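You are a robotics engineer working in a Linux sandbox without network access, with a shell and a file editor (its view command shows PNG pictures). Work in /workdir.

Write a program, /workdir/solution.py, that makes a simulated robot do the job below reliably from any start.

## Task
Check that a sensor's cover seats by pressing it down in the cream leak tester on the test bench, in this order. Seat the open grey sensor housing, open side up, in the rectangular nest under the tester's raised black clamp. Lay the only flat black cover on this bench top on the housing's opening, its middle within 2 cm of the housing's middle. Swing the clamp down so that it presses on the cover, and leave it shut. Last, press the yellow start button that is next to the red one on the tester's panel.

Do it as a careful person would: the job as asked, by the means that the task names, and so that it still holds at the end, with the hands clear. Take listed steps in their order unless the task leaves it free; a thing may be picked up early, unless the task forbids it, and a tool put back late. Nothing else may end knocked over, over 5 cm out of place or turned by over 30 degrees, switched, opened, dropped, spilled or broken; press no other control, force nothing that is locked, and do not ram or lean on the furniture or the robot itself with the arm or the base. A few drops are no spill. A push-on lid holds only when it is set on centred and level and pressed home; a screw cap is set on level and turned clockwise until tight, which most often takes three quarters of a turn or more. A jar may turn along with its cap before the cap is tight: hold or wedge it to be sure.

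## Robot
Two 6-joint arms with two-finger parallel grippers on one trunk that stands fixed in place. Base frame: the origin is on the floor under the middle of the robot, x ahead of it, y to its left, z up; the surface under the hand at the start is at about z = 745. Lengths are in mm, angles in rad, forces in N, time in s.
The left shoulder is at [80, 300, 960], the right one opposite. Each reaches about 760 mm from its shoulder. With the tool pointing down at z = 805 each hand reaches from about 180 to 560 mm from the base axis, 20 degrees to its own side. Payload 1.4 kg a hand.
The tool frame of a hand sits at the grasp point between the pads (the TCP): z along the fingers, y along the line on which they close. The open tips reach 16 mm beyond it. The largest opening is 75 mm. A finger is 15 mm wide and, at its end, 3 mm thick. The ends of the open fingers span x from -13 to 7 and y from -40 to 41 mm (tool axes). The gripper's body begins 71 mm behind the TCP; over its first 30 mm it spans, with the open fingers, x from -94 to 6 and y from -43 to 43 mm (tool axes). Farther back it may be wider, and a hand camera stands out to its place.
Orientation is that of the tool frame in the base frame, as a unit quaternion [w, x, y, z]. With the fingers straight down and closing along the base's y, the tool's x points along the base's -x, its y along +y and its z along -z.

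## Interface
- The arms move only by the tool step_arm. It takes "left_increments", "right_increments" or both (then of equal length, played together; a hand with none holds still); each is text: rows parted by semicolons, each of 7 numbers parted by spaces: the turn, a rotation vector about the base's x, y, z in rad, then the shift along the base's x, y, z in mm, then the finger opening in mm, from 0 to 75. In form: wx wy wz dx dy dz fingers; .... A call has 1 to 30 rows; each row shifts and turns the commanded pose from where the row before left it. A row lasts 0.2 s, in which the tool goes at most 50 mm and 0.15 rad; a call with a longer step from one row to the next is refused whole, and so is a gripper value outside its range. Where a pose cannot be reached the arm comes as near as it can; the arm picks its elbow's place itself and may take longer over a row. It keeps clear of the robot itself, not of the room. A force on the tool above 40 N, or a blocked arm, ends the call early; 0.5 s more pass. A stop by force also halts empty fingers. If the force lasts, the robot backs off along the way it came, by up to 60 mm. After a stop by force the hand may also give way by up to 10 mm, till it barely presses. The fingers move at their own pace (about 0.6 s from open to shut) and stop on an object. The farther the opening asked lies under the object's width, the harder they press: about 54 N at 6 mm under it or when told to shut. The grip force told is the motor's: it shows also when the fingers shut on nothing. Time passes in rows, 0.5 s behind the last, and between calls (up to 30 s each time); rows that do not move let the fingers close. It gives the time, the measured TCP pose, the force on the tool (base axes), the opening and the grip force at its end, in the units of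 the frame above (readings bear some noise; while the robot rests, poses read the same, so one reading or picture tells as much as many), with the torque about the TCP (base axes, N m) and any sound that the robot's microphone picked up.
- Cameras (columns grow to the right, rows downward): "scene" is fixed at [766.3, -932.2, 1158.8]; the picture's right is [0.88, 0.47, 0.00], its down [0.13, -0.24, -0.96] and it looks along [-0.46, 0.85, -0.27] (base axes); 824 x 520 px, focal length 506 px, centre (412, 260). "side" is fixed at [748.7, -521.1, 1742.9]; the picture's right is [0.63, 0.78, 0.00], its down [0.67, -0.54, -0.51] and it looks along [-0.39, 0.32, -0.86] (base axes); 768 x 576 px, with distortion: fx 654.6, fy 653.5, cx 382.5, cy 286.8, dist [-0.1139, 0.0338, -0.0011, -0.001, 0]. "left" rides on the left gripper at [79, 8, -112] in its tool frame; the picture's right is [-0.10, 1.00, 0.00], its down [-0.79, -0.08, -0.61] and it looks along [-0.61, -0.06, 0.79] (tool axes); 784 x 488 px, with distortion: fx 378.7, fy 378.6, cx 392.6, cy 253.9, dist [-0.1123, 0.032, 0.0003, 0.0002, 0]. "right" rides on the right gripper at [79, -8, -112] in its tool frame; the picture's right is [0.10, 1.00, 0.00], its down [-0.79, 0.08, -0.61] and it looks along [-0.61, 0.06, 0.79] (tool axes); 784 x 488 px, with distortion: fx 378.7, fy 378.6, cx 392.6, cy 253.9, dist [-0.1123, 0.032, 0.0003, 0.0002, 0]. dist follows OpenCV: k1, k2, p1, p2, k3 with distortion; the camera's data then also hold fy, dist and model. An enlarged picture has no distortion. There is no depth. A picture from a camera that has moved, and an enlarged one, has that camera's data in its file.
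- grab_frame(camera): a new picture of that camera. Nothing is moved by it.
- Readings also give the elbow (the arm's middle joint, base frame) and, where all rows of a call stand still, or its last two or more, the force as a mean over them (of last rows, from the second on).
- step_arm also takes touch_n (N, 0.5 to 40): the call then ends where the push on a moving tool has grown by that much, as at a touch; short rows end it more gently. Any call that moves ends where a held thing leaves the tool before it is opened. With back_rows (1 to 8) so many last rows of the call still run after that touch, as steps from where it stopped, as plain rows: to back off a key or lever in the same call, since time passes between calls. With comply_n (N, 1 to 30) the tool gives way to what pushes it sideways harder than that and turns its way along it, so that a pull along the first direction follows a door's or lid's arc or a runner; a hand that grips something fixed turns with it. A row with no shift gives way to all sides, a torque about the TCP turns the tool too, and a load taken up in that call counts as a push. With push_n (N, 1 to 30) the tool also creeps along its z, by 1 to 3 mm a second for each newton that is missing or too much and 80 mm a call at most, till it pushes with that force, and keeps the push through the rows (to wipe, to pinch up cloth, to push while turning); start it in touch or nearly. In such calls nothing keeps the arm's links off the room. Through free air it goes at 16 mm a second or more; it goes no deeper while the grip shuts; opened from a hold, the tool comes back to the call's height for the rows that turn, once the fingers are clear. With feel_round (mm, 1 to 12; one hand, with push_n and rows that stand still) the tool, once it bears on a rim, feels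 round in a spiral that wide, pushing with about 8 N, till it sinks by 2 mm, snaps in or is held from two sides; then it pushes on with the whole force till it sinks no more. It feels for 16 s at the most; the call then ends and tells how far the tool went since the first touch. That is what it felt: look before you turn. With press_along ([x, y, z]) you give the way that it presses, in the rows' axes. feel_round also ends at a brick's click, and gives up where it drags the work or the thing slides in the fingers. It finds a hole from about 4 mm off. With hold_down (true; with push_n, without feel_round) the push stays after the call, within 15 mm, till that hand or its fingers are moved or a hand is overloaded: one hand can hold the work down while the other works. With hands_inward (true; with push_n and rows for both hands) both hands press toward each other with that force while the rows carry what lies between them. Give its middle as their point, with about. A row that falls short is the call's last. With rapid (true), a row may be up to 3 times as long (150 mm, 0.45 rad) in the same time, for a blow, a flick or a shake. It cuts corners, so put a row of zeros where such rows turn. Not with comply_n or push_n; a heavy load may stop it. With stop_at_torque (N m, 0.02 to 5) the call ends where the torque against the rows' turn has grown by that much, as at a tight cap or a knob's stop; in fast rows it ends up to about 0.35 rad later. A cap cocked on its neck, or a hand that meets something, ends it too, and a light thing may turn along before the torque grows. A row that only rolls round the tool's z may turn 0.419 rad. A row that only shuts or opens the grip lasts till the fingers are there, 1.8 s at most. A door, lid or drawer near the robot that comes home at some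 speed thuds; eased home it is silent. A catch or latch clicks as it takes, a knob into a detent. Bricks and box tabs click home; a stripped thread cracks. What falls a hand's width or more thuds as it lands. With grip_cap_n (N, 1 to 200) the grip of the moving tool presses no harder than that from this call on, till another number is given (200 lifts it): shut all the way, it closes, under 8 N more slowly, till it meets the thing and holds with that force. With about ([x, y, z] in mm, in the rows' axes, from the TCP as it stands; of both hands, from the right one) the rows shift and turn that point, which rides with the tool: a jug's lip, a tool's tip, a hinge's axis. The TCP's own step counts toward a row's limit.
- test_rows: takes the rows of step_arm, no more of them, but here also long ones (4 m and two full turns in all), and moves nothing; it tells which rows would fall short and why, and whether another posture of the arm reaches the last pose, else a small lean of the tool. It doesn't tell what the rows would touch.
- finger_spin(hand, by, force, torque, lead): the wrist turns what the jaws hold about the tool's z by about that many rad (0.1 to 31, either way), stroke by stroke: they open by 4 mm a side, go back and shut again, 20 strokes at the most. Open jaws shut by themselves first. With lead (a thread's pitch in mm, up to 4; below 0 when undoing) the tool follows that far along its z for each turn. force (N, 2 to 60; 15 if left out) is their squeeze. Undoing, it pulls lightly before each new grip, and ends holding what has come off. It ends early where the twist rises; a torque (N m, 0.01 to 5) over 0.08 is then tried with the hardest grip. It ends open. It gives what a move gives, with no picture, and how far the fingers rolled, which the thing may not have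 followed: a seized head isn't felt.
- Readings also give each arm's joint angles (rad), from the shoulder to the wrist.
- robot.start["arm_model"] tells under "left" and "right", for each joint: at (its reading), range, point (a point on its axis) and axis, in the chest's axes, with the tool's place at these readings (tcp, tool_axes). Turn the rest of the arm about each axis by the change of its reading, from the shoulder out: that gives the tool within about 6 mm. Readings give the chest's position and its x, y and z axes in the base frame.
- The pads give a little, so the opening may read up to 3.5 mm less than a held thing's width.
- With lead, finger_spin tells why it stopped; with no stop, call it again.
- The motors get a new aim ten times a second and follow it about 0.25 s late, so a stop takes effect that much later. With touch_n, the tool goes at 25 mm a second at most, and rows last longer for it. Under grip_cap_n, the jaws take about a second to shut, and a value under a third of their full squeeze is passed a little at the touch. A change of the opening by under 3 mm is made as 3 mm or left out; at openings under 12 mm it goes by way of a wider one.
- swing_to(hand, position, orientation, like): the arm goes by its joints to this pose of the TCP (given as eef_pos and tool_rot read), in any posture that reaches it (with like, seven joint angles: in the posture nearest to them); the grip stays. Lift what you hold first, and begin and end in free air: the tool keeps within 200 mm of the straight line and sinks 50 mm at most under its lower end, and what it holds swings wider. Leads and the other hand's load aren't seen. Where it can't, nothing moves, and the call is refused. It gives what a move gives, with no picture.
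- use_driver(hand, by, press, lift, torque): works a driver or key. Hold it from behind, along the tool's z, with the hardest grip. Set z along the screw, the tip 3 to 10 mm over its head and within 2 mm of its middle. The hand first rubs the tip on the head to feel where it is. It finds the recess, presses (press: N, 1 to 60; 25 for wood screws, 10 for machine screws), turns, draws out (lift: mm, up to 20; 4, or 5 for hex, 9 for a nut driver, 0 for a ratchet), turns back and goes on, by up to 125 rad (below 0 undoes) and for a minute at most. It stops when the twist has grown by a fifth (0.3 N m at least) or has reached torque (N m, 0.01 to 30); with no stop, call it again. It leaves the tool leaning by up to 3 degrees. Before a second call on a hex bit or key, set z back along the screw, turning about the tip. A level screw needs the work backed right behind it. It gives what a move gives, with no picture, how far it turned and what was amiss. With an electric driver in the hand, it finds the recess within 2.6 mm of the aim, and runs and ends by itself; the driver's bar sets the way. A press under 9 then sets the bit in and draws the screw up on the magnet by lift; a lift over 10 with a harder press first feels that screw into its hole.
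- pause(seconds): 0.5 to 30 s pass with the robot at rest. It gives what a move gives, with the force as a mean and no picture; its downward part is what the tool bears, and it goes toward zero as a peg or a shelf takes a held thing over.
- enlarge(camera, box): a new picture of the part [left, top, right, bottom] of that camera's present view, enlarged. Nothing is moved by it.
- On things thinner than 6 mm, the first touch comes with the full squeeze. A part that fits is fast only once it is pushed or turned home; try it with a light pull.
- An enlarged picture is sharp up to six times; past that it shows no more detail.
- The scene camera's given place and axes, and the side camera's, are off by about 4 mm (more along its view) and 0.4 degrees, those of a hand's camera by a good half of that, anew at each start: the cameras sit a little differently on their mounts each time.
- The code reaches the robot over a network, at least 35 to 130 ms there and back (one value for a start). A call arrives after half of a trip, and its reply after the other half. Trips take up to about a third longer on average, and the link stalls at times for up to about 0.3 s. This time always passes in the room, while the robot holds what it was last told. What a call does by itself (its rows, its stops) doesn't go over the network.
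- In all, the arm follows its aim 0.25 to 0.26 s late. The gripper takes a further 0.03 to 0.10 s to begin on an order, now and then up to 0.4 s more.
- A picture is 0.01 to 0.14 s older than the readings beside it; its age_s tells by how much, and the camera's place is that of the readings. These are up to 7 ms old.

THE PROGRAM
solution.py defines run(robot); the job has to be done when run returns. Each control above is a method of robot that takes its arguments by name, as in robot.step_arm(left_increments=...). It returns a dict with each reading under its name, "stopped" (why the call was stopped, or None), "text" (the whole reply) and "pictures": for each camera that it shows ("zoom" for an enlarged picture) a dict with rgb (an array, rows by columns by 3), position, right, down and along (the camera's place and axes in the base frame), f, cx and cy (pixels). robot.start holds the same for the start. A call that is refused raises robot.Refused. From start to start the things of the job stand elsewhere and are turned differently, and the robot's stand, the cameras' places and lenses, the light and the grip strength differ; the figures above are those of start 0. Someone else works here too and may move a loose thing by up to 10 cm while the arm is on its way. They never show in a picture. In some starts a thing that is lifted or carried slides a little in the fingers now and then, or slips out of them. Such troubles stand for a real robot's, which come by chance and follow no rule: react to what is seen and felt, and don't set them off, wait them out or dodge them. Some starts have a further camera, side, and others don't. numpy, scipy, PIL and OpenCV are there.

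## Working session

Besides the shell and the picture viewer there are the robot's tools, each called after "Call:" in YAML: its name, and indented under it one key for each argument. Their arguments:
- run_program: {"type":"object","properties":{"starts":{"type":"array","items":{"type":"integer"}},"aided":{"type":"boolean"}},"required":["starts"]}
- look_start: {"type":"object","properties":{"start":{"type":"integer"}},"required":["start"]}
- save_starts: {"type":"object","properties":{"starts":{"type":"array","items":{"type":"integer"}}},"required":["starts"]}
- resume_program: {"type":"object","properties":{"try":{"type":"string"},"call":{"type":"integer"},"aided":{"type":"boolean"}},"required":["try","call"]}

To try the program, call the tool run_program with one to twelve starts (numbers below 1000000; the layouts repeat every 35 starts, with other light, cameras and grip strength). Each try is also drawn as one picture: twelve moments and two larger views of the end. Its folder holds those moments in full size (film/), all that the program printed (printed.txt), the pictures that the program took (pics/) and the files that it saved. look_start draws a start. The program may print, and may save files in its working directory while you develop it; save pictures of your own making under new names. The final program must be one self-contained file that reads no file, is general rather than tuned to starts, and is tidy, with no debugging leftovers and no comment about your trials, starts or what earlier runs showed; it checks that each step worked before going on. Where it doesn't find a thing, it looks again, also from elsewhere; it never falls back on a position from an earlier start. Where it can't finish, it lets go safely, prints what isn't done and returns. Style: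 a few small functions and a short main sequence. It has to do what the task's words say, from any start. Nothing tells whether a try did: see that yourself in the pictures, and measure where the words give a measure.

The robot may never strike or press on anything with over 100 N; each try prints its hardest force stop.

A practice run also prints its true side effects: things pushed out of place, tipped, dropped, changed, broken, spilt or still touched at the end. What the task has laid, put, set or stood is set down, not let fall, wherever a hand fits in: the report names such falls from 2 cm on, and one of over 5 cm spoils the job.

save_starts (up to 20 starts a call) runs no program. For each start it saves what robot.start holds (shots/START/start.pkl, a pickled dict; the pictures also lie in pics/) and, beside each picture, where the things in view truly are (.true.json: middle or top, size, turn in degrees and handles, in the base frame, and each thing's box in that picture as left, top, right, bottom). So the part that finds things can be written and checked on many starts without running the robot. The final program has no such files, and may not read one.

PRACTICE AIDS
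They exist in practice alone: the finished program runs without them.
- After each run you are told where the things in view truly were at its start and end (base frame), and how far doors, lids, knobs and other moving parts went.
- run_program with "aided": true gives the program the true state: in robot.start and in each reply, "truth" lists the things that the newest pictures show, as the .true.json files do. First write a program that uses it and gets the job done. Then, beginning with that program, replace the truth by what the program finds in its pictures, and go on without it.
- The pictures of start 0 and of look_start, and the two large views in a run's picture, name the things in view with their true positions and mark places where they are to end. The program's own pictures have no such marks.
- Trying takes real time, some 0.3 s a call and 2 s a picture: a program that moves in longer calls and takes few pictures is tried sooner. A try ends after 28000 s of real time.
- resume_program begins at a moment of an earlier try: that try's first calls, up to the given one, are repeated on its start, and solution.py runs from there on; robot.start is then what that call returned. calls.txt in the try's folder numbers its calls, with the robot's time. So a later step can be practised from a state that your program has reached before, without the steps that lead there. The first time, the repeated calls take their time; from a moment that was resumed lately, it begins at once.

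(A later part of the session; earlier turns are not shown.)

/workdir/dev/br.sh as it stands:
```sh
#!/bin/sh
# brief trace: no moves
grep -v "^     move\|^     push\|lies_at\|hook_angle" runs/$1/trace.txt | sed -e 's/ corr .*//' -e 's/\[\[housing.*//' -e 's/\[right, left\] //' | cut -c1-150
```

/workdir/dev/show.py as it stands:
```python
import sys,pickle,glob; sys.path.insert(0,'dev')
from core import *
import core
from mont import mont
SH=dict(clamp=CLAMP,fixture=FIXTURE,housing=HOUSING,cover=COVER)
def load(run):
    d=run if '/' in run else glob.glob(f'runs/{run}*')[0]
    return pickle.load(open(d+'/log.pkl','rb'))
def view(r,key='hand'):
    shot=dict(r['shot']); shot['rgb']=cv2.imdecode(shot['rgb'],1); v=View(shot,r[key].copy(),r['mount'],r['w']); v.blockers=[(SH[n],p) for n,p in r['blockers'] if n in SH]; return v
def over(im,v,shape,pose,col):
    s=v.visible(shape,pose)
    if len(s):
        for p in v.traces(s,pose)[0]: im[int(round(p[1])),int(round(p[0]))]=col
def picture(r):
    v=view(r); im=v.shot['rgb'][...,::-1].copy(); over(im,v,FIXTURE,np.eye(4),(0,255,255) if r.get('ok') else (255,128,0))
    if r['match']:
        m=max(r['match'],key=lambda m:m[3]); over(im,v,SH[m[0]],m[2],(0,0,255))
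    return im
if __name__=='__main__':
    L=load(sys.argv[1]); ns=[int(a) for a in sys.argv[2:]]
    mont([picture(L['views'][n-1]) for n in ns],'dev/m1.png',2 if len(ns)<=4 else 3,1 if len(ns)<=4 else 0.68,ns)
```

Call:
run_program:
  starts: [11,15,16,17,18,19,20,21,22,23]

```text
start 11: the program ran to its end; ended at 180 s after 106 calls; force stops 0; side effects: none; picture: runs/020_start11/film.png
truly, at the start (base frame, mm): sensor housing middle [402.0, 132.0, 756.0], turned 173.0 degrees; leak tester nest top [490.0, -200.0, 775.0], turned -90.0 degrees; cover middle [343.0, -523.0, 746.0], turned 68.0 degrees; leak tester clamp middle [563.0, -200.0, 900.0], turned to 85.0 degrees (shut 0.0, open 85.0); leak tester start button middle [673.0, -235.0, 995.0], slid to -0.0 (shut 0.0, open 5.0); pin press power switch middle [408.0, 265.0, 787.0], turned to 0.0 degrees (shut 0.0, open 90.0); pin press right start button middle [465.0, 250.0, 822.0], slid to -0.0 (shut 0.0, open 5.0); pin press left start button middle [465.0, 470.0, 822.0], slid to -0.0 (shut 0.0, open 5.0); pin press ram middle [544.0, 345.0, 989.0], slid to -0.0 (shut 0.0, open 68.0); leak tester power switch middle [668.0, -395.0, 990.0], turned to 90.0 degrees (shut 0.0, open 90.0); capacitor middle [586.0, 162.0, 909.0], turned -89.0 degrees; relay middle [546.0, -15.0, 765.0], turned -91.0 degrees; parts bin middle [595.0, 141.0, 795.0], turned -90.0 degrees; relay middle [546.0, 32.0, 765.0], turned -92.0 degrees; parts bin middle [595.0, 9.0, 795.0], turned -90.0 degrees; spare scanner middle [539.0, 607.0, 867.0], turned -90.0 degrees
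truly, at the end (base frame, mm): sensor housing middle [491.0, -201.0, 786.0], turned 90.0 degrees; leak tester nest top [490.0, -200.0, 775.0], turned -90.0 degrees; cover middle [488.0, -201.0, 798.0], turned 90.0 degrees; leak tester clamp middle [501.0, -200.0, 821.0], turned to 0.5 degrees (shut 0.0, open 85.0); leak tester start button middle [673.0, -235.0, 995.0], slid to -0.0 (shut 0.0, open 5.0); pin press power switch middle [408.0, 265.0, 787.0], turned to 0.0 degrees (shut 0.0, open 90.0); pin press right start button middle [465.0, 250.0, 822.0], slid to -0.0 (shut 0.0, open 5.0); leak tester power switch middle [668.0, -395.0, 990.0], turned to 90.0 degrees (shut 0.0, open 90.0); pin press left start button middle [465.0, 470.0, 822.0], slid to -0.0 (shut 0.0, open 5.0); pin press ram middle [544.0, 345.0, 989.0], slid to -0.0 (shut 0.0, open 68.0); parts bin middle [655.0, 9.0, 936.0], turned -90.0 degrees; capacitor middle [586.0, 162.0, 909.0], turned -89.0 degrees; relay middle [546.0, -15.0, 765.0], turned -91.0 degrees; parts bin middle [595.0, 9.0, 795.0], turned -90.0 degrees; parts bin middle [595.0, 141.0, 795.0], turned -90.0 degrees; spare scanner middle [539.0, 607.0, 867.0], turned -90.0 degrees
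truly, parts that move: leak tester clamp turns from 0 (shut) to 85 (open) degrees: 85 at the start, 0.5 to 85 on the way, 0.5 at the end; leak tester start button slides from 0 (shut) to 5 (open) mm: -0 at the start, -0 to 5 on the way, -0 at the end; pin press power switch turns from 0 (shut) to 90 (open) degrees: 0 at the start, 0 to 0 on the way, 0 at the end; pin press right start button slides from 0 (shut) to 5 (open) mm: -0 at the start, -0 to -0 on the way, -0 at the end; pin press left start button slides from 0 (shut) to 5 (open) mm: -0 at the start, -0 to -0 on the way, -0 at the end; pin press ram slides from 0 (shut) to 68 (open) mm: -0 at the start, -0 to -0 on the way, -0 at the end; leak tester power switch turns from 0 (shut) to 90 (open) degrees: 90 at the start, 90 to 90 on the way, 90 at the end; scanner dock power switch turns from 0 (shut) to 90 (open) degrees: 0 at the start, 0 to 0 on the way, 0 at the end

start 15: the program ran to its end; ended at 240 s after 148 calls; force stops 0; side effects: none; picture: runs/020_start15/film.png
truly, at the start (base frame, mm): sensor housing middle [489.0, 219.0, 756.0], turned 46.0 degrees; leak tester nest top [540.0, -100.0, 775.0], turned -90.0 degrees; cover middle [380.0, -183.0, 746.0], turned -127.0 degrees; leak tester clamp middle [613.0, -100.0, 900.0], turned to 85.0 degrees (shut 0.0, open 85.0); leak tester start button middle [723.0, -135.0, 995.0], slid to -0.0 (shut 0.0, open 5.0); pin press power switch middle [458.0, 365.0, 787.0], turned to 0.0 degrees (shut 0.0, open 90.0); pin press right start button middle [515.0, 350.0, 822.0], slid to -0.0 (shut 0.0, open 5.0); capacitor middle [636.0, 262.0, 909.0], turned -89.0 degrees; capacitor middle [636.0, 218.0, 909.0], turned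 -88.0 degrees; pin press ram middle [594.0, 445.0, 989.0], slid to -0.0 (shut 0.0, open 68.0); connector pin row middle [625.0, 241.0, 774.0], slid to 0.0 (shut 0.0, open 6.0); connector middle [625.0, 241.0, 759.0], turned -88.0 degrees; capacitor middle [682.0, 262.0, 909.0], turned -88.0 degrees; pin press left start button middle [515.0, 570.0, 822.0], slid to -0.0 (shut 0.0, open 5.0); connector pin row middle [681.0, 240.0, 774.0], slid to 0.0 (shut 0.0, open 6.0); heat sink middle [645.0, 109.0, 900.0], turned -88.0 degrees
truly, at the end (base frame, mm): sensor housing middle [536.0, -100.0, 786.0], turned -90.0 degrees; leak tester nest top [540.0, -100.0, 775.0], turned -90.0 degrees; cover middle [534.0, -97.0, 798.0], turned 89.0 degrees; leak tester clamp middle [551.0, -100.0, 821.0], turned to 0.5 degrees (shut 0.0, open 85.0); leak tester start button middle [723.0, -135.0, 995.0], slid to -0.0 (shut 0.0, open 5.0); pin press right start button middle [515.0, 350.0, 822.0], slid to -0.0 (shut 0.0, open 5.0); leak tester power switch middle [718.0, -295.0, 990.0], turned to 90.0 degrees (shut 0.0, open 90.0); heat sink middle [645.0, 109.0, 900.0], turned -88.0 degrees; capacitor middle [636.0, 262.0, 909.0], turned -89.0 degrees; pin press ram middle [594.0, 445.0, 989.0], slid to -0.0 (shut 0.0, open 68.0); parts bin middle [705.0, 109.0, 936.0], turned -90.0 degrees; heat sink middle [704.0, 108.0, 900.0], turned -90.0 degrees; capacitor middle [636.0, 218.0, 909.0], turned -88.0 degrees; heat sink middle [764.0, 109.0, 900.0], turned -91.0 degrees; capacitor middle [682.0, 262.0, 909.0], turned -88.0 degrees; relay middle [631.0, 85.0, 765.0], turned -91.0 degrees
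truly, parts that move: leak tester clamp turns from 0 (shut) to 85 (open) degrees: 85 at the start, 0.5 to 85 on the way, 0.5 at the end; leak tester start button slides from 0 (shut) to 5 (open) mm: -0 at the start, -0 to 5 on the way, -0 at the end; pin press power switch turns from 0 (shut) to 90 (open) degrees: 0 at the start, 0 to 0 on the way, 0 at the end; pin press right start button slides from 0 (shut) to 5 (open) mm: -0 at the start, -0 to -0 on the way, -0 at the end; pin press ram slides from 0 (shut) to 68 (open) mm: -0 at the start, -0 to -0 on the way, -0 at the end; connector pin row slides from 0 (shut) to 6 (open) mm: 0 at the start, 0 to 0 on the way, 0 at the end; pin press left start button slides from 0 (shut) to 5 (open) mm: -0 at the start, -0 to -0 on the way, -0 at the end; leak tester power switch turns from 0 (shut) to 90 (open) degrees: 90 at the start, 90 to 90 on the way, 90 at the end

start 16: the program ran to its end; ended at 205 s after 120 calls; force stops 0; side effects: none; picture: runs/020_start16/film.png
truly, at the start (base frame, mm): sensor housing middle [393.0, 142.0, 756.0], turned -7.0 degrees; leak tester nest top [540.0, -150.0, 775.0], turned -90.0 degrees; cover middle [365.0, -345.0, 746.0], turned 7.0 degrees; leak tester clamp middle [613.0, -150.0, 900.0], turned to 85.0 degrees (shut 0.0, open 85.0); leak tester start button middle [723.0, -185.0, 995.0], slid to -0.0 (shut 0.0, open 5.0); pin press power switch middle [458.0, 315.0, 787.0], turned to 0.0 degrees (shut 0.0, open 90.0); pin press right start button middle [515.0, 300.0, 822.0], slid to -0.0 (shut 0.0, open 5.0); pin press ram middle [594.0, 395.0, 989.0], slid to -0.0 (shut 0.0, open 68.0); pin press left start button middle [515.0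, 520.0, 822.0], slid to -0.0 (shut 0.0, open 5.0); connector pin row middle [618.0, 191.0, 774.0], slid to 0.0 (shut 0.0, open 6.0); connector middle [618.0, 191.0, 759.0], turned -88.0 degrees; connector pin row middle [674.0, 190.0, 774.0], slid to 0.0 (shut 0.0, open 6.0); parts bin middle [673.0, 191.0, 795.0], turned -90.0 degrees; connector middle [674.0, 190.0, 759.0], turned -88.0 degrees; parts bin middle [705.0, 191.0, 936.0], turned -90.0 degrees; relay middle [624.0, 82.0, 765.0], turned -92.0 degrees
truly, at the end (base frame, mm): sensor housing middle [539.0, -152.0, 786.0], turned 91.0 degrees; leak tester nest top [540.0, -150.0, 775.0], turned -90.0 degrees; cover middle [537.0, -148.0, 798.0], turned -89.0 degrees; leak tester clamp middle [551.0, -150.0, 821.0], turned to 0.5 degrees (shut 0.0, open 85.0); leak tester start button middle [723.0, -185.0, 995.0], slid to -0.0 (shut 0.0, open 5.0); pin press power switch middle [458.0, 315.0, 787.0], turned to 0.0 degrees (shut 0.0, open 90.0); pin press right start button middle [515.0, 300.0, 822.0], slid to -0.0 (shut 0.0, open 5.0); leak tester power switch middle [718.0, -345.0, 990.0], turned to 90.0 degrees (shut 0.0, open 90.0); pin press ram middle [594.0, 395.0, 989.0], slid to -0.0 (shut 0.0, open 68.0); pin press left start button middle [515.0, 520.0, 822.0], slid to -0.0 (shut 0.0, open 5.0); heat sink middle [645.0, 59.0, 900.0], turned -88.0 degrees; connector pin row middle [618.0, 191.0, 774.0], slid to 0.0 (shut 0.0, open 6.0); connector middle [618.0, 191.0, 759.0], turned -88.0 degrees; parts bin middle [705.0, 59.0, 936.0], turned -90.0 degrees; heat sink middle [704.0, 58.0, 900.0], turned -90.0 degrees; heat sink middle [764.0, 59.0, 900.0], turned -91.0 degrees
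truly, parts that move: leak tester clamp turns from 0 (shut) to 85 (open) degrees: 85 at the start, 0.5 to 85 on the way, 0.5 at the end; leak tester start button slides from 0 (shut) to 5 (open) mm: -0 at the start, -0 to 5 on the way, -0 at the end; pin press power switch turns from 0 (shut) to 90 (open) degrees: 0 at the start, 0 to 0 on the way, 0 at the end; pin press right start button slides from 0 (shut) to 5 (open) mm: -0 at the start, -0 to -0 on the way, -0 at the end; pin press ram slides from 0 (shut) to 68 (open) mm: -0 at the start, -0 to -0 on the way, -0 at the end; pin press left start button slides from 0 (shut) to 5 (open) mm: -0 at the start, -0 to -0 on the way, -0 at the end; connector pin row slides from 0 (shut) to 6 (open) mm: 0 at the start, 0 to 0 on the way, 0 at the end; leak tester power switch turns from 0 (shut) to 90 (open) degrees: 90 at the start, 90 to 90 on the way, 90 at the end

start 17: the program ran to its end; ended at 242 s after 148 calls; force stops 0; side effects: none; picture: runs/020_start17/film.png
truly, at the start (base frame, mm): sensor housing middle [420.0, 8.0, 756.0], turned -166.0 degrees; leak tester nest top [540.0, -150.0, 775.0], turned -90.0 degrees; cover middle [398.0, -382.0, 746.0], turned -49.0 degrees; leak tester clamp middle [613.0, -150.0, 900.0], turned to 85.0 degrees (shut 0.0, open 85.0); pin press power switch middle [458.0, 315.0, 787.0], turned to 0.0 degrees (shut 0.0, open 90.0); pin press right start button middle [515.0, 300.0, 822.0], slid to -0.0 (shut 0.0, open 5.0); pin press ram middle [594.0, 395.0, 989.0], slid to -0.0 (shut 0.0, open 68.0); connector pin row middle [596.0, 191.0, 774.0], slid to 0.0 (shut 0.0, open 6.0); capacitor middle [636.0, 212.0, 909.0], turned -89.0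 degrees; pin press left start button middle [515.0, 520.0, 822.0], slid to -0.0 (shut 0.0, open 5.0); connector middle [596.0, 191.0, 759.0], turned -88.0 degrees; capacitor middle [636.0, 168.0, 909.0], turned -88.0 degrees; capacitor middle [682.0, 212.0, 909.0], turned -88.0 degrees; connector pin row middle [652.0, 190.0, 774.0], slid to 0.0 (shut 0.0, open 6.0); parts bin middle [651.0, 191.0, 795.0], turned -90.0 degrees; connector middle [652.0, 190.0, 759.0], turned -88.0 degrees
truly, at the end (base frame, mm): sensor housing middle [539.0, -151.0, 786.0], turned -91.0 degrees; leak tester nest top [540.0, -150.0, 775.0], turned -90.0 degrees; cover middle [540.0, -150.0, 798.0], turned -90.0 degrees; leak tester clamp middle [551.0, -150.0, 821.0], turned to 0.5 degrees (shut 0.0, open 85.0); leak tester start button middle [723.0, -185.0, 995.0], slid to -0.0 (shut 0.0, open 5.0); pin press power switch middle [458.0, 315.0, 787.0], turned to 0.0 degrees (shut 0.0, open 90.0); pin press right start button middle [515.0, 300.0, 822.0], slid to -0.0 (shut 0.0, open 5.0); leak tester power switch middle [718.0, -345.0, 990.0], turned to 90.0 degrees (shut 0.0, open 90.0); pin press ram middle [594.0, 395.0, 989.0], slid to -0.0 (shut 0.0, open 68.0); connector pin row middle [596.0, 191.0, 774.0], slid to 0.0 (shut 0.0, open 6.0); capacitor middle [636.0, 212.0, 909.0], turned -89.0 degrees; pin press left start button middle [515.0, 520.0, 822.0], slid to -0.0 (shut 0.0, open 5.0); connector middle [596.0, 191.0, 759.0], turned -88.0 degrees; heat sink middle [645.0, 59.0, 900.0], turned -88.0 degrees; capacitor middle [636.0, 168.0, 909.0], turned -88.0 degrees; parts bin middle [705.0, 59.0, 936.0], turned -90.0 degrees
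truly, parts that move: leak tester clamp turns from 0 (shut) to 85 (open) degrees: 85 at the start, 0.5 to 85 on the way, 0.5 at the end; pin press power switch turns from 0 (shut) to 90 (open) degrees: 0 at the start, 0 to 0 on the way, 0 at the end; pin press right start button slides from 0 (shut) to 5 (open) mm: -0 at the start, -0 to -0 on the way, -0 at the end; pin press ram slides from 0 (shut) to 68 (open) mm: -0 at the start, -0 to -0 on the way, -0 at the end; connector pin row slides from 0 (shut) to 6 (open) mm: 0 at the start, 0 to 0 on the way, 0 at the end; pin press left start button slides from 0 (shut) to 5 (open) mm: -0 at the start, -0 to -0 on the way, -0 at the end; leak tester start button slides from 0 (shut) to 5 (open) mm: -0 at the start, -0 to 5 on the way, -0 at the end; leak tester power switch turns from 0 (shut) to 90 (open) degrees: 90 at the start, 90 to 90 on the way, 90 at the end

start 18: the program ran to its end; ended at 223 s after 123 calls; force stops 0; side effects: none; picture: runs/020_start18/film.png
truly, at the start (base frame, mm): sensor housing middle [398.0, 130.0, 756.0], turned -150.0 degrees; leak tester nest top [490.0, -150.0, 775.0], turned -90.0 degrees; cover middle [396.0, -394.0, 746.0], turned 59.0 degrees; leak tester clamp middle [563.0, -150.0, 900.0], turned to 85.0 degrees (shut 0.0, open 85.0); pin press power switch middle [408.0, 315.0, 787.0], turned to 0.0 degrees (shut 0.0, open 90.0); pin press right start button middle [465.0, 300.0, 822.0], slid to -0.0 (shut 0.0, open 5.0); pin press ram middle [544.0, 395.0, 989.0], slid to -0.0 (shut 0.0, open 68.0); connector pin row middle [536.0, 191.0, 774.0], slid to 0.0 (shut 0.0, open 6.0); pin press left start button middle [465.0, 520.0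, 822.0], slid to -0.0 (shut 0.0, open 5.0); connector middle [536.0, 191.0, 759.0], turned -88.0 degrees; capacitor middle [586.0, 212.0, 909.0], turned -89.0 degrees; capacitor middle [586.0, 168.0, 909.0], turned -88.0 degrees; connector pin row middle [592.0, 190.0, 774.0], slid to 0.0 (shut 0.0, open 6.0); connector middle [592.0, 190.0, 759.0], turned -88.0 degrees; parts bin middle [591.0, 191.0, 795.0], turned -90.0 degrees; capacitor middle [632.0, 212.0, 909.0], turned -88.0 degrees
truly, at the end (base frame, mm): sensor housing middle [491.0, -151.0, 786.0], turned -90.0 degrees; leak tester nest top [490.0, -150.0, 775.0], turned -90.0 degrees; cover middle [490.0, -151.0, 798.0], turned -89.0 degrees; leak tester clamp middle [563.0, -150.0, 900.0], turned to 85.0 degrees (shut 0.0, open 85.0); leak tester start button middle [673.0, -185.0, 995.0], slid to -0.0 (shut 0.0, open 5.0); pin press power switch middle [408.0, 315.0, 787.0], turned to 0.0 degrees (shut 0.0, open 90.0); pin press right start button middle [465.0, 300.0, 822.0], slid to -0.0 (shut 0.0, open 5.0); pin press ram middle [544.0, 395.0, 989.0], slid to -0.0 (shut 0.0, open 68.0); pin press left start button middle [465.0, 520.0, 822.0], slid to -0.0 (shut 0.0, open 5.0); connector pin row middle [536.0, 191.0, 774.0], slid to 0.0 (shut 0.0, open 6.0); leak tester power switch middle [668.0, -345.0, 990.0], turned to 90.0 degrees (shut 0.0, open 90.0); capacitor middle [586.0, 212.0, 909.0], turned -89.0 degrees; connector middle [536.0, 191.0, 759.0], turned -88.0 degrees; capacitor middle [586.0, 168.0, 909.0], turned -88.0 degrees; capacitor middle [632.0, 212.0, 909.0], turned -88.0 degrees; connector pin row middle [592.0, 190.0, 774.0], slid to 0.0 (shut 0.0, open 6.0)
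truly, parts that move: leak tester clamp turns from 0 (shut) to 85 (open) degrees: 85 at the start, 85 to 85 on the way, 85 at the end; pin press power switch turns from 0 (shut) to 90 (open) degrees: 0 at the start, 0 to 0 on the way, 0 at the end; pin press right start button slides from 0 (shut) to 5 (open) mm: -0 at the start, -0 to -0 on the way, -0 at the end; pin press ram slides from 0 (shut) to 68 (open) mm: -0 at the start, -0 to -0 on the way, -0 at the end; connector pin row slides from 0 (shut) to 6 (open) mm: 0 at the start, 0 to 0 on the way, 0 at the end; pin press left start button slides from 0 (shut) to 5 (open) mm: -0 at the start, -0 to -0 on the way, -0 at the end; leak tester start button slides from 0 (shut) to 5 (open) mm: -0 at the start, -0 to -0 on the way, -0 at the end; leak tester power switch turns from 0 (shut) to 90 (open) degrees: 90 at the start, 90 to 90 on the way, 90 at the end
Stopped because the cover is not to be seen. Not done: lay the cover on it, shut the clamp, press start.

start 19: the program ran to its end; ended at 254 s after 149 calls; force stops 0; side effects: none; picture: runs/020_start19/film.png
truly, at the start (base frame, mm): sensor housing middle [423.0, 170.0, 756.0], turned -27.0 degrees; leak tester nest top [540.0, -100.0, 775.0], turned -90.0 degrees; cover middle [493.0, -396.0, 746.0], turned -97.0 degrees; leak tester clamp middle [613.0, -100.0, 900.0], turned to 85.0 degrees (shut 0.0, open 85.0); leak tester start button middle [723.0, -135.0, 995.0], slid to -0.0 (shut 0.0, open 5.0); pin press power switch middle [458.0, 365.0, 787.0], turned to 0.0 degrees (shut 0.0, open 90.0); pin press right start button middle [515.0, 350.0, 822.0], slid to -0.0 (shut 0.0, open 5.0); capacitor middle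 [636.0, 262.0, 909.0], turned -89.0 degrees; capacitor middle [636.0, 218.0, 909.0], turned -88.0 degrees; connector pin row middle [627.0, 241.0, 774.0], slid to 0.0 (shut 0.0, open 6.0); pin press ram middle [594.0, 445.0, 989.0], slid to -0.0 (shut 0.0, open 68.0); connector middle [627.0, 241.0, 759.0], turned -88.0 degrees; capacitor middle [682.0, 262.0, 909.0], turned -88.0 degrees; pin press left start button middle [515.0, 570.0, 822.0], slid to -0.0 (shut 0.0, open 5.0); heat sink middle [645.0, 109.0, 900.0], turned -88.0 degrees; connector pin row middle [683.0, 240.0, 774.0], slid to 0.0 (shut 0.0, open 6.0)
truly, at the end (base frame, mm): sensor housing middle [539.0, -101.0, 786.0], turned 90.0 degrees; leak tester nest top [540.0, -100.0, 775.0], turned -90.0 degrees; cover middle [536.0, -98.0, 798.0], turned 90.0 degrees; leak tester clamp middle [551.0, -100.0, 821.0], turned to 0.5 degrees (shut 0.0, open 85.0); leak tester start button middle [723.0, -135.0, 995.0], slid to -0.0 (shut 0.0, open 5.0); pin press power switch middle [458.0, 365.0, 787.0], turned to 0.0 degrees (shut 0.0, open 90.0); pin press right start button middle [515.0, 350.0, 822.0], slid to -0.0 (shut 0.0, open 5.0); leak tester power switch middle [718.0, -295.0, 990.0], turned to 90.0 degrees (shut 0.0, open 90.0); heat sink middle [645.0, 109.0, 900.0], turned -88.0 degrees; capacitor middle [636.0, 262.0, 909.0], turned -89.0 degrees; pin press ram middle [594.0, 445.0, 989.0], slid to -0.0 (shut 0.0, open 68.0); capacitor middle [636.0, 218.0, 909.0], turned -88.0 degrees; parts bin middle [705.0, 109.0, 936.0], turned -90.0 degrees; connector pin row middle [627.0, 241.0, 774.0], slid to 0.0 (shut 0.0, open 6.0); connector middle [627.0, 241.0, 759.0], turned -88.0 degrees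; capacitor middle [682.0, 262.0, 909.0], turned -88.0 degrees
truly, parts that move: leak tester clamp turns from 0 (shut) to 85 (open) degrees: 85 at the start, 0.5 to 85 on the way, 0.5 at the end; leak tester start button slides from 0 (shut) to 5 (open) mm: -0 at the start, -0 to 5 on the way, -0 at the end; pin press power switch turns from 0 (shut) to 90 (open) degrees: 0 at the start, 0 to 0 on the way, 0 at the end; pin press right start button slides from 0 (shut) to 5 (open) mm: -0 at the start, -0 to -0 on the way, -0 at the end; connector pin row slides from 0 (shut) to 6 (open) mm: 0 at the start, 0 to 0 on the way, 0 at the end; pin press ram slides from 0 (shut) to 68 (open) mm: -0 at the start, -0 to -0 on the way, -0 at the end; pin press left start button slides from 0 (shut) to 5 (open) mm: -0 at the start, -0 to -0 on the way, -0 at the end; leak tester power switch turns from 0 (shut) to 90 (open) degrees: 90 at the start, 90 to 90 on the way, 90 at the end

start 20: the program ran to its end; ended at 179 s after 107 calls; force stops 0; side effects: none; picture: runs/020_start20/film.png
truly, at the start (base frame, mm): sensor housing middle [415.0, -13.0, 756.0], turned -38.0 degrees; leak tester nest top [490.0, -200.0, 775.0], turned -90.0 degrees; cover middle [422.0, -385.0, 746.0], turned -130.0 degrees; leak tester clamp middle [563.0, -200.0, 900.0], turned to 85.0 degrees (shut 0.0, open 85.0); pin press power switch middle [408.0, 265.0, 787.0], turned to 0.0 degrees (shut 0.0, open 90.0); pin press right start button middle [465.0, 250.0, 822.0], slid to -0.0 (shut 0.0, open 5.0); pin press left start button middle [465.0, 470.0, 822.0], slid to -0.0 (shut 0.0, open 5.0); pin press ram middle [544.0, 345.0, 989.0], slid to -0.0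 (shut 0.0, open 68.0); leak tester power switch middle [668.0, -395.0, 990.0], turned to 90.0 degrees (shut 0.0, open 90.0); capacitor middle [586.0, 118.0, 909.0], turned -88.0 degrees; relay middle [552.0, -15.0, 765.0], turned -91.0 degrees; capacitor middle [632.0, 162.0, 909.0], turned -88.0 degrees; parts bin middle [601.0, 141.0, 795.0], turned -90.0 degrees; heat sink middle [595.0, 9.0, 900.0], turned -88.0 degrees; relay middle [552.0, 32.0, 765.0], turned -92.0 degrees; spare scanner middle [539.0, 607.0, 867.0], turned -90.0 degrees
truly, at the end (base frame, mm): sensor housing middle [488.0, -199.0, 786.0], turned -90.0 degrees; leak tester nest top [490.0, -200.0, 775.0], turned -90.0 degrees; cover middle [489.0, -199.0, 798.0], turned 90.0 degrees; leak tester clamp middle [501.0, -200.0, 821.0], turned to 0.5 degrees (shut 0.0, open 85.0); leak tester start button middle [673.0, -235.0, 995.0], slid to -0.0 (shut 0.0, open 5.0); pin press power switch middle [408.0, 265.0, 787.0], turned to 0.0 degrees (shut 0.0, open 90.0); pin press right start button middle [465.0, 250.0, 822.0], slid to -0.0 (shut 0.0, open 5.0); leak tester power switch middle [668.0, -395.0, 990.0], turned to 90.0 degrees (shut 0.0, open 90.0); pin press left start button middle [465.0, 470.0, 822.0], slid to -0.0 (shut 0.0, open 5.0); pin press ram middle [544.0, 345.0, 989.0], slid to -0.0 (shut 0.0, open 68.0); heat sink middle [595.0, 9.0, 900.0], turned -88.0 degrees; heat sink middle [654.0, 8.0, 900.0], turned -90.0 degrees; parts bin middle [655.0, 9.0, 936.0], turned -90.0 degrees; heat sink middle [714.0, 9.0, 900.0], turned -91.0 degrees; relay middle [552.0, -15.0, 765.0], turned -91.0 degrees; parts bin middle [601.0, 9.0, 795.0], turned -90.0 degrees
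truly, parts that move: leak tester clamp turns from 0 (shut) to 85 (open) degrees: 85 at the start, 0.5 to 85 on the way, 0.5 at the end; pin press power switch turns from 0 (shut) to 90 (open) degrees: 0 at the start, 0 to 0 on the way, 0 at the end; pin press right start button slides from 0 (shut) to 5 (open) mm: -0 at the start, -0 to -0 on the way, -0 at the end; pin press left start button slides from 0 (shut) to 5 (open) mm: -0 at the start, -0 to -0 on the way, -0 at the end; pin press ram slides from 0 (shut) to 68 (open) mm: -0 at the start, -0 to -0 on the way, -0 at the end; leak tester power switch turns from 0 (shut) to 90 (open) degrees: 90 at the start, 90 to 90 on the way, 90 at the end; connector pin row slides from 0 (shut) to 6 (open) mm: 0 at the start, 0 to 0 on the way, 0 at the end; scanner dock power switch turns from 0 (shut) to 90 (open) degrees: 0 at the start, 0 to 0 on the way, 0 at the end

start 21: the program ran to its end; ended at 268 s after 162 calls; force stops 0; side effects: none; picture: runs/020_start21/film.png
truly, at the start (base frame, mm): sensor housing middle [478.0, 118.0, 756.0], turned 125.0 degrees; leak tester nest top [540.0, -100.0, 775.0], turned -90.0 degrees; cover middle [370.0, -380.0, 746.0], turned -124.0 degrees; leak tester clamp middle [613.0, -100.0, 900.0], turned to 85.0 degrees (shut 0.0, open 85.0); leak tester start button middle [723.0, -135.0, 995.0], slid to -0.0 (shut 0.0, open 5.0); pin press power switch middle [458.0, 365.0, 787.0], turned to 0.0 degrees (shut 0.0, open 90.0); pin press right start button middle [515.0, 350.0, 822.0], slid to -0.0 (shut 0.0, open 5.0); connector pin row middle [596.0, 241.0, 774.0], slid to 0.0 (shut 0.0, open 6.0); connector middle [596.0, 241.0, 759.0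], turned -88.0 degrees; capacitor middle [636.0, 262.0, 909.0], turned -89.0 degrees; pin press ram middle [594.0, 445.0, 989.0], slid to -0.0 (shut 0.0, open 68.0); connector pin row middle [652.0, 240.0, 774.0], slid to 0.0 (shut 0.0, open 6.0); parts bin middle [651.0, 241.0, 795.0], turned -90.0 degrees; connector middle [652.0, 240.0, 759.0], turned -88.0 degrees; relay middle [602.0, 132.0, 765.0], turned -92.0 degrees; pin press left start button middle [515.0, 570.0, 822.0], slid to -0.0 (shut 0.0, open 5.0)
truly, at the end (base frame, mm): sensor housing middle [539.0, -100.0, 786.0], turned -91.0 degrees; leak tester nest top [540.0, -100.0, 775.0], turned -90.0 degrees; cover middle [533.0, -97.0, 798.0], turned 88.0 degrees; leak tester clamp middle [551.0, -100.0, 821.0], turned to 0.5 degrees (shut 0.0, open 85.0); leak tester start button middle [723.0, -135.0, 995.0], slid to -0.0 (shut 0.0, open 5.0); pin press power switch middle [458.0, 365.0, 787.0], turned to 0.0 degrees (shut 0.0, open 90.0); pin press right start button middle [515.0, 350.0, 822.0], slid to -0.0 (shut 0.0, open 5.0); leak tester power switch middle [718.0, -295.0, 990.0], turned to 90.0 degrees (shut 0.0, open 90.0); heat sink middle [645.0, 109.0, 900.0], turned -88.0 degrees; capacitor middle [636.0, 262.0, 909.0], turned -89.0 degrees; pin press ram middle [594.0, 445.0, 989.0], slid to -0.0 (shut 0.0, open 68.0); connector pin row middle [596.0, 241.0, 774.0], slid to 0.0 (shut 0.0, open 6.0); parts bin middle [705.0, 109.0, 936.0], turned -90.0 degrees; connector middle [596.0, 241.0, 759.0], turned -88.0 degrees; relay middle [602.0, 85.0, 765.0], turned -91.0 degrees; pin press left start button middle [515.0, 570.0, 822.0], slid to -0.0 (shut 0.0, open 5.0)
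truly, parts that move: leak tester clamp turns from 0 (shut) to 85 (open) degrees: 85 at the start, 0.5 to 85 on the way, 0.5 at the end; leak tester start button slides from 0 (shut) to 5 (open) mm: -0 at the start, -0 to 5 on the way, -0 at the end; pin press power switch turns from 0 (shut) to 90 (open) degrees: 0 at the start, 0 to 0 on the way, 0 at the end; pin press right start button slides from 0 (shut) to 5 (open) mm: -0 at the start, -0 to -0 on the way, -0 at the end; connector pin row slides from 0 (shut) to 6 (open) mm: 0 at the start, 0 to 0 on the way, 0 at the end; pin press ram slides from 0 (shut) to 68 (open) mm: -0 at the start, -0 to -0 on the way, -0 at the end; pin press left start button slides from 0 (shut) to 5 (open) mm: -0 at the start, -0 to -0 on the way, -0 at the end; leak tester power switch turns from 0 (shut) to 90 (open) degrees: 90 at the start, 90 to 90 on the way, 90 at the end

start 22: the program ran to its end; ended at 252 s after 151 calls; force stops 0; side effects: none; picture: runs/020_start22/film.png
truly, at the start (base frame, mm): sensor housing middle [407.0, 86.0, 756.0], turned -152.0 degrees; leak tester nest top [490.0, -150.0, 775.0], turned -90.0 degrees; cover middle [407.0, -427.0, 746.0], turned -39.0 degrees; leak tester clamp middle [563.0, -150.0, 900.0], turned to 85.0 degrees (shut 0.0, open 85.0); leak tester start button middle [673.0, -185.0, 995.0], slid to -0.0 (shut 0.0, open 5.0); pin press power switch middle [408.0, 315.0, 787.0], turned to 0.0 degrees (shut 0.0, open 90.0); pin press right start button middle [465.0, 300.0, 822.0], slid to -0.0 (shut 0.0, open 5.0); pin press ram middle [544.0, 395.0, 989.0], slid to -0.0 (shut 0.0, open 68.0); pin press left start button middle [465.0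, 520.0, 822.0], slid to -0.0 (shut 0.0, open 5.0); connector pin row middle [552.0, 191.0, 774.0], slid to 0.0 (shut 0.0, open 6.0); leak tester power switch middle [668.0, -345.0, 990.0], turned to 90.0 degrees (shut 0.0, open 90.0); connector middle [552.0, 191.0, 759.0], turned -88.0 degrees; capacitor middle [586.0, 168.0, 909.0], turned -88.0 degrees; connector pin row middle [608.0, 190.0, 774.0], slid to 0.0 (shut 0.0, open 6.0); connector middle [608.0, 190.0, 759.0], turned -88.0 degrees; parts bin middle [607.0, 191.0, 795.0], turned -90.0 degrees
truly, at the end (base frame, mm): sensor housing middle [491.0, -150.0, 786.0], turned 90.0 degrees; leak tester nest top [490.0, -150.0, 775.0], turned -90.0 degrees; cover middle [484.0, -149.0, 798.0], turned -90.0 degrees; leak tester clamp middle [501.0, -150.0, 821.0], turned to 0.5 degrees (shut 0.0, open 85.0); leak tester start button middle [673.0, -185.0, 995.0], slid to -0.0 (shut 0.0, open 5.0); pin press power switch middle [408.0, 315.0, 787.0], turned to 0.0 degrees (shut 0.0, open 90.0); leak tester power switch middle [668.0, -345.0, 990.0], turned to 90.0 degrees (shut 0.0, open 90.0); pin press right start button middle [465.0, 300.0, 822.0], slid to -0.0 (shut 0.0, open 5.0); heat sink middle [595.0, 59.0, 900.0], turned -88.0 degrees; parts bin middle [655.0, 59.0, 936.0], turned -90.0 degrees; heat sink middle [654.0, 58.0, 900.0], turned -90.0 degrees; pin press ram middle [544.0, 395.0, 989.0], slid to -0.0 (shut 0.0, open 68.0); pin press left start button middle [465.0, 520.0, 822.0], slid to -0.0 (shut 0.0, open 5.0); heat sink middle [714.0, 59.0, 900.0], turned -91.0 degrees; relay middle [558.0, 35.0, 765.0], turned -91.0 degrees; parts bin middle [607.0, 59.0, 795.0], turned -90.0 degrees
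truly, parts that move: leak tester clamp turns from 0 (shut) to 85 (open) degrees: 85 at the start, 0.5 to 85 on the way, 0.5 at the end; leak tester start button slides from 0 (shut) to 5 (open) mm: -0 at the start, -0 to 5 on the way, -0 at the end; pin press power switch turns from 0 (shut) to 90 (open) degrees: 0 at the start, 0 to 0 on the way, 0 at the end; pin press right start button slides from 0 (shut) to 5 (open) mm: -0 at the start, -0 to -0 on the way, -0 at the end; pin press ram slides from 0 (shut) to 68 (open) mm: -0 at the start, -0 to -0 on the way, -0 at the end; pin press left start button slides from 0 (shut) to 5 (open) mm: -0 at the start, -0 to -0 on the way, -0 at the end; connector pin row slides from 0 (shut) to 6 (open) mm: 0 at the start, 0 to 0 on the way, 0 at the end; leak tester power switch turns from 0 (shut) to 90 (open) degrees: 90 at the start, 90 to 90 on the way, 90 at the end

start 23: the program ran to its end; ended at 188 s after 116 calls; force stops 0; side effects: none; picture: runs/020_start23/film.png
truly, at the start (base frame, mm): sensor housing middle [383.0, -31.0, 756.0], turned -160.0 degrees; leak tester nest top [540.0, -200.0, 775.0], turned -90.0 degrees; cover middle [473.0, -377.0, 746.0], turned -85.0 degrees; leak tester clamp middle [613.0, -200.0, 900.0], turned to 85.0 degrees (shut 0.0, open 85.0); leak tester start button middle [723.0, -235.0, 995.0], slid to -0.0 (shut 0.0, open 5.0); pin press power switch middle [458.0, 265.0, 787.0], turned to 0.0 degrees (shut 0.0, open 90.0); pin press right start button middle [515.0, 250.0, 822.0], slid to -0.0 (shut 0.0, open 5.0); pin press left start button middle [515.0, 470.0, 822.0], slid to -0.0 (shut 0.0, open 5.0); capacitor middle [636.0,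 162.0, 909.0], turned -89.0 degrees; connector pin row middle [615.0, 141.0, 774.0], slid to 0.0 (shut 0.0, open 6.0); connector middle [615.0, 141.0, 759.0], turned -88.0 degrees; capacitor middle [636.0, 118.0, 909.0], turned -88.0 degrees; capacitor middle [682.0, 162.0, 909.0], turned -88.0 degrees; connector pin row middle [671.0, 140.0, 774.0], slid to 0.0 (shut 0.0, open 6.0); parts bin middle [670.0, 141.0, 795.0], turned -90.0 degrees; connector middle [671.0, 140.0, 759.0], turned -88.0 degrees
truly, at the end (base frame, mm): sensor housing middle [541.0, -201.0, 786.0], turned 90.0 degrees; leak tester nest top [540.0, -200.0, 775.0], turned -90.0 degrees; cover middle [538.0, -200.0, 798.0], turned -90.0 degrees; leak tester clamp middle [551.0, -200.0, 821.0], turned to 0.5 degrees (shut 0.0, open 85.0); leak tester start button middle [723.0, -235.0, 995.0], slid to -0.0 (shut 0.0, open 5.0); pin press power switch middle [458.0, 265.0, 787.0], turned to 0.0 degrees (shut 0.0, open 90.0); pin press right start button middle [515.0, 250.0, 822.0], slid to -0.0 (shut 0.0, open 5.0); leak tester power switch middle [718.0, -395.0, 990.0], turned to 90.0 degrees (shut 0.0, open 90.0); pin press left start button middle [515.0, 470.0, 822.0], slid to -0.0 (shut 0.0, open 5.0); heat sink middle [645.0, 9.0, 900.0], turned -88.0 degrees; capacitor middle [636.0, 162.0, 909.0], turned -89.0 degrees; parts bin middle [705.0, 9.0, 936.0], turned -90.0 degrees; heat sink middle [704.0, 8.0, 900.0], turned -90.0 degrees; connector pin row middle [615.0, 141.0, 774.0], slid to 0.0 (shut 0.0, open 6.0); connector middle [615.0, 141.0, 759.0], turned -88.0 degrees; capacitor middle [636.0, 118.0, 909.0], turned -88.0 degrees
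truly, parts that move: leak tester clamp turns from 0 (shut) to 85 (open) degrees: 85 at the start, 0.5 to 85 on the way, 0.5 at the end; leak tester start button slides from 0 (shut) to 5 (open) mm: -0 at the start, -0 to 5 on the way, -0 at the end; pin press power switch turns from 0 (shut) to 90 (open) degrees: 0 at the start, 0 to 0 on the way, 0 at the end; pin press right start button slides from 0 (shut) to 5 (open) mm: -0 at the start, -0 to -0 on the way, -0 at the end; pin press left start button slides from 0 (shut) to 5 (open) mm: -0 at the start, -0 to -0 on the way, -0 at the end; connector pin row slides from 0 (shut) to 6 (open) mm: 0 at the start, 0 to 0 on the way, 0 at the end; pin press ram slides from 0 (shut) to 68 (open) mm: -0 at the start, -0 to -0 on the way, -0 at the end; leak tester power switch turns from 0 (shut) to 90 (open) degrees: 90 at the start, 90 to 90 on the way, 90 at the end
```

```bash
cd /workdir; python3 dev/sm.py 020
```

```text
020_start11 Trh(-90,337,3 p10)4 P4 s1 Trc(-147,-326,-1 p0)4 P4 C B
020_start15 Tlh(-52,322,0 p10)4 P4 Trh(-108,171,2)4 P3 Trc(-161,-83,-0 p1)4 P6 C B
020_start16 Trh(-150,295,3)4 P3 Trc(-176,-198,-0 p1)4 P7 C B
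020_start17 Trh(-120,159,1)2! Trh(-38,180,-1 p20)4 P4 Trh(-4,3,33)4 P4 Trc(-142,-233,-1 p1)4 P3 C B
020_start18 Tlh(-92,282,-1)2! Trh(-147,219,-2)4 P4 Trc(-94,-245,-1 p1)4 P5 Trc(-4,-6,65 p1)1!
020_start19 Tlh(-119,271,2)4 P4 Trh(-109,174,-4 p10)4 P3 Trc(-46,-298,-1 p0)4 P5 C B
020_start20 Trh(-78,188,4)4 P6 Trc(-68,-185,-0 p1)4 P3 C B
020_start21 Tlh(-62,220,-0)4 P3 Trh(-108,171,-4 p10)4 P4 Trc(-170,-281,0 p0)4 P6 C B
020_start22 Trh(-85,237,2 p10)2! Tlh(-54,289,6 p10)5 P3 Trh(-108,206,0)4 P4 Trc(-82,-280,-2 p0)4 P3 C B
020_start23 Trh(-159,169,2)4 P5 Trc(-65,-178,-2 p0)2! Trc(-147,-233,2 p0)4 P3 C B
```

```bash
cd /workdir; sh dev/br.sh 020_start18 | awk '/>> put right/{n++} n>=2' | cut -c1-135 | head -48; echo; sh dev/br.sh 020_start17 | awk '/>> put right/{n++} n==1' | cut -c1-135 | head -30
```

```text
>> put right (0.6 -1.3 53.1 | yaw 89.9 tilt 0.6) 
  look v19 right (-77.6 1.2 64.7 | yaw 90.6 tilt 1.3) fix q 0.85
    match cover (-77.9 1.3 47.1 | yaw 90.4 tilt 0.9) q 0.94 in tool [ 0.1 -0.  17.6]
>> steer right (0.6 -1.3 60.1 | yaw 89.9 tilt 0.6) 2 
  look v20 right (0.7 -3.2 71.9 | yaw 90.1 tilt 3.2) fix q 0.76
    match cover (-0.3 -3.3 54.2 | yaw 90.0 tilt 2.1) q 0.89 in tool [ 0.1 -0.  17.7]
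  look v21 right (1.3 -3.5 77.7 | yaw 89.4 tilt 1.2) fix q 0.81
    match cover (0.8 -3.2 59.8 | yaw 88.9 tilt 1.6) q 0.98 in tool [-0.2  0.1 18. ]
  look v22 right (1.7 -0.4 79.9 | yaw 90.5 tilt 0.9) fix q 0.76
    match cover (1.3 -0.6 61.9 | yaw 90.0 tilt 1.4) q 0.89 in tool [-0.   0.1 18. ]
<< steer -> True 29.0s
>> steer right (0.6 -1.3 53.1 | yaw 89.9 tilt 0.6) 3.50 
  look v23 right (0.9 -0.6 71.6 | yaw 90.8 tilt 2.0) fix q 0.79
    match cover (0.2 -0.9 54.1 | yaw 90.5 tilt 0.5) q 0.93 in tool [ 0.4  0.  17.5]
<< steer -> True 10.1s
<< put -> True 79.6s
>> let_go right cover
<< let_go -> None 12.9s
  look v24 right (-30.8 -3.7 133.8 | yaw 90.4 tilt 1.7) fix q 0.75
>> search cover v24 
    match cover (-3.6 -6.4 65.3 | yaw 90.4 tilt 7.0) q 0.82 in tool [  3.1 -29.2  67.6]
<< search -> (-3.6 -6.4 65.3 | yaw 90.4 tilt 7.0) 
   plan cover (-3.6 -6.4 65.3 | yaw 90.4 tilt 7.0) (0.6 -1.3 53.1 | yaw 89.9 tilt 0.6) -> [right, (-0.0 0.0 17.0 | yaw -0.0 tilt 0.0), 
>> take right cover (-3.6 -6.4 65.3 | yaw 90.4 tilt 7.0) (-0.0 0.0 17.0 | yaw -0.0 tilt 0.0) 
  look v25 right (-32.9 -2.5 140.4 | yaw 90.6 tilt 6.2) fix q 0.79
    match cover None q 0.00 in tool None
<< take -> False 5.8s
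>> let_go right cover
<< let_go -> None 6.8s
  look v26 right (-32.6 -2.4 156.3 | yaw 90.7 tilt 6.1) fix q 0.80
>> search cover v26 
   find v26 cover -> None 
  look v27 right (-228.6 -60.4 286.6 | yaw 0.2 tilt 13.1) fix q 0.92
   find v27 cover -> None 
  look v28 left (-231.6 262.2 284.1 | yaw -0.6 tilt 11.3) fix q 0.94
   find v28 cover -> None 
  look v29 right (-224.9 -261.7 282.4 | yaw 0.4 tilt 11.1) fix q 0.89
   find v29 cover -> None 
  look v30 right (-176.8 30.1 185.3 | yaw -0.3 tilt 12.1) fix q 0.90
   find v30 cover -> None 
  look v31 right (-234.1 -100.7 166.4 | yaw 0.3 tilt 12.6) fix q 0.93
   find v31 cover -> None 
  look v32 left (-274.5 220.0 184.9 | yaw -0.2 tilt 11.9) fix q 0.91
   find v32 cover -> None 
  look v33 left (-174.6 260.8 213.3 | yaw -0.1 tilt 11.6) fix q 0.92
   find v33 cover -> None 
  look v34 right (-133.4 -261.9 214.7 | yaw 0.2 tilt 11.5) fix q 0.84
   find v34 cover -> None 

>> put right (0.0 0.0 30.0 | yaw 90.0 tilt 0.0) []
  look v9 right (-71.7 -5.8 73.1 | yaw 89.8 tilt 19.2) fix q 0.85
    match housing (-72.1 -0.4 47.0 | yaw 90.1 tilt 0.9) q 0.69 in tool [ 3.5  0.1 26.4]
>> steer right (0.0 0.0 43.2 | yaw 90.0 tilt 0.0) 2 []
  look v10 right (-0.6 -6.4 63.5 | yaw 89.9 tilt 19.1) fix q 0.68
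    match housing None q 0.00 in tool None
  look v11 right (0.1 -5.7 69.2 | yaw 89.7 tilt 19.7) fix q 0.68
    match housing (0.2 -0.4 43.5 | yaw 90.0 tilt 0.5) q 0.69 in tool [ 3.6  0.1 26. ]
<< steer -> True 14.6s
>> steer right (0.0 0.0 30.0 | yaw 90.0 tilt 0.0) 3.50 []
  look v12 right (-0.7 -6.2 56.8 | yaw 89.4 tilt 20.0) fix q 0.69
    match housing (-0.9 -1.2 31.3 | yaw 89.6 tilt 0.3) q 0.70 in tool [ 4.   0.2 25.6]
<< steer -> True 10.3s
<< put -> True 48.0s
>> let_go right housing
<< let_go -> None 16.3s
  look v13 right (-27.8 -2.8 132.6 | yaw 89.7 tilt 21.1) fix q 0.66
>> search housing v13 [] (0.0 0.0 30.0 | yaw 90.0 tilt 0.0)
    match housing (-3.7 2.7 33.4 | yaw 90.2 tilt 0.4) q 0.85 in tool [ 30.5 -24.1  94.5]
<< search -> (-3.7 2.7 33.4 | yaw 90.2 tilt 0.4) 
   plan housing (-3.7 2.7 33.4 | yaw 90.2 tilt 0.4) (0.0 0.0 30.0 | yaw 90.0 tilt 0.0) -> [right, (0.0 -0.0 27.0 | yaw 180.0 tilt 0.0),
>> take right housing (-3.7 2.7 33.4 | yaw 90.2 tilt 0.4) (0.0 -0.0 27.0 | yaw 180.0 tilt 0.0) []
  look v14 right (-35.0 6.7 129.7 | yaw -89.7 tilt 0.7) fix q 0.79
    match housing (-4.4 2.5 31.7 | yaw 90.0 tilt 0.2) q 0.92 in tool [-3.8 31.6 97.7]
  look v15 right (-4.5 3.1 79.6 | yaw -90.2 tilt 0.2) fix q 0.61
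    match housing (-4.5 2.1 30.8 | yaw 89.9 tilt 0.5) q 0.85 in tool [-1.2  0.1 48.8]
  look v16 right (-5.3 1.7 57.1 | yaw -90.1 tilt 0.8) fix q 0.63
    match housing (-4.4 2.5 30.9 | yaw 89.9 tilt 0.7) q 0.86 in tool [ 0.9  1.3 26.2]
  look v17 right (-3.9 0.7 66.2 | yaw -90.3 tilt 1.1) fix q 0.75
    match housing (-4.3 1.6 39.9 | yaw 89.7 tilt 0.9) q 0.78 in tool [ 1.2  0.1 26.3]
```

```bash
cd /workdir; python3 dev/show.py 020_start18 24 25 27 30 2>&1 | tail -3; git status 2>/dev/null | head -1; cat dev/mont.py | head -3
```

```text
    return _nx.concatenate(arrs, 0, dtype=dtype, casting=casting)
           ~~~~~~~~~~~~~~~^^^^^^^^^^^^^^^^^^^^^^^^^^^^^^^^^^^^^^^
ValueError: need at least one array to concatenate
import sys,glob,cv2,numpy as np
fs=[f for a in sys.argv[1:] for f in sorted(glob.glob(a))]
ims=[cv2.resize(cv2.imread(f),(392,244)) for f in fs]
```

```bash
cd /workdir; mv dev/mont.py dev/montf.py; cat > dev/mont.py <<'E'
import cv2,numpy as np
def mont(ims,path,cols=2,scale=1,labels=None):
    ims=[cv2.resize(np.ascontiguousarray(i),None,fx=scale,fy=scale,interpolation=cv2.INTER_AREA if scale<1 else cv2.INTER_CUBIC) for i in ims]
    for i,l in zip(ims,labels or []): cv2.putText(i,str(l),(5,20),0,0.7,(0,0,255),2)
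    while len(ims)%cols: ims.append(np.zeros_like(ims[0]))
    cv2.imwrite(path,np.vstack([np.hstack(ims[i:i+cols]) for i in range(0,len(ims),cols)]))
E
python3 dev/show.py 020_start18 24 25 27 30 2>&1 | tail -3
```

```text
(no output)
```

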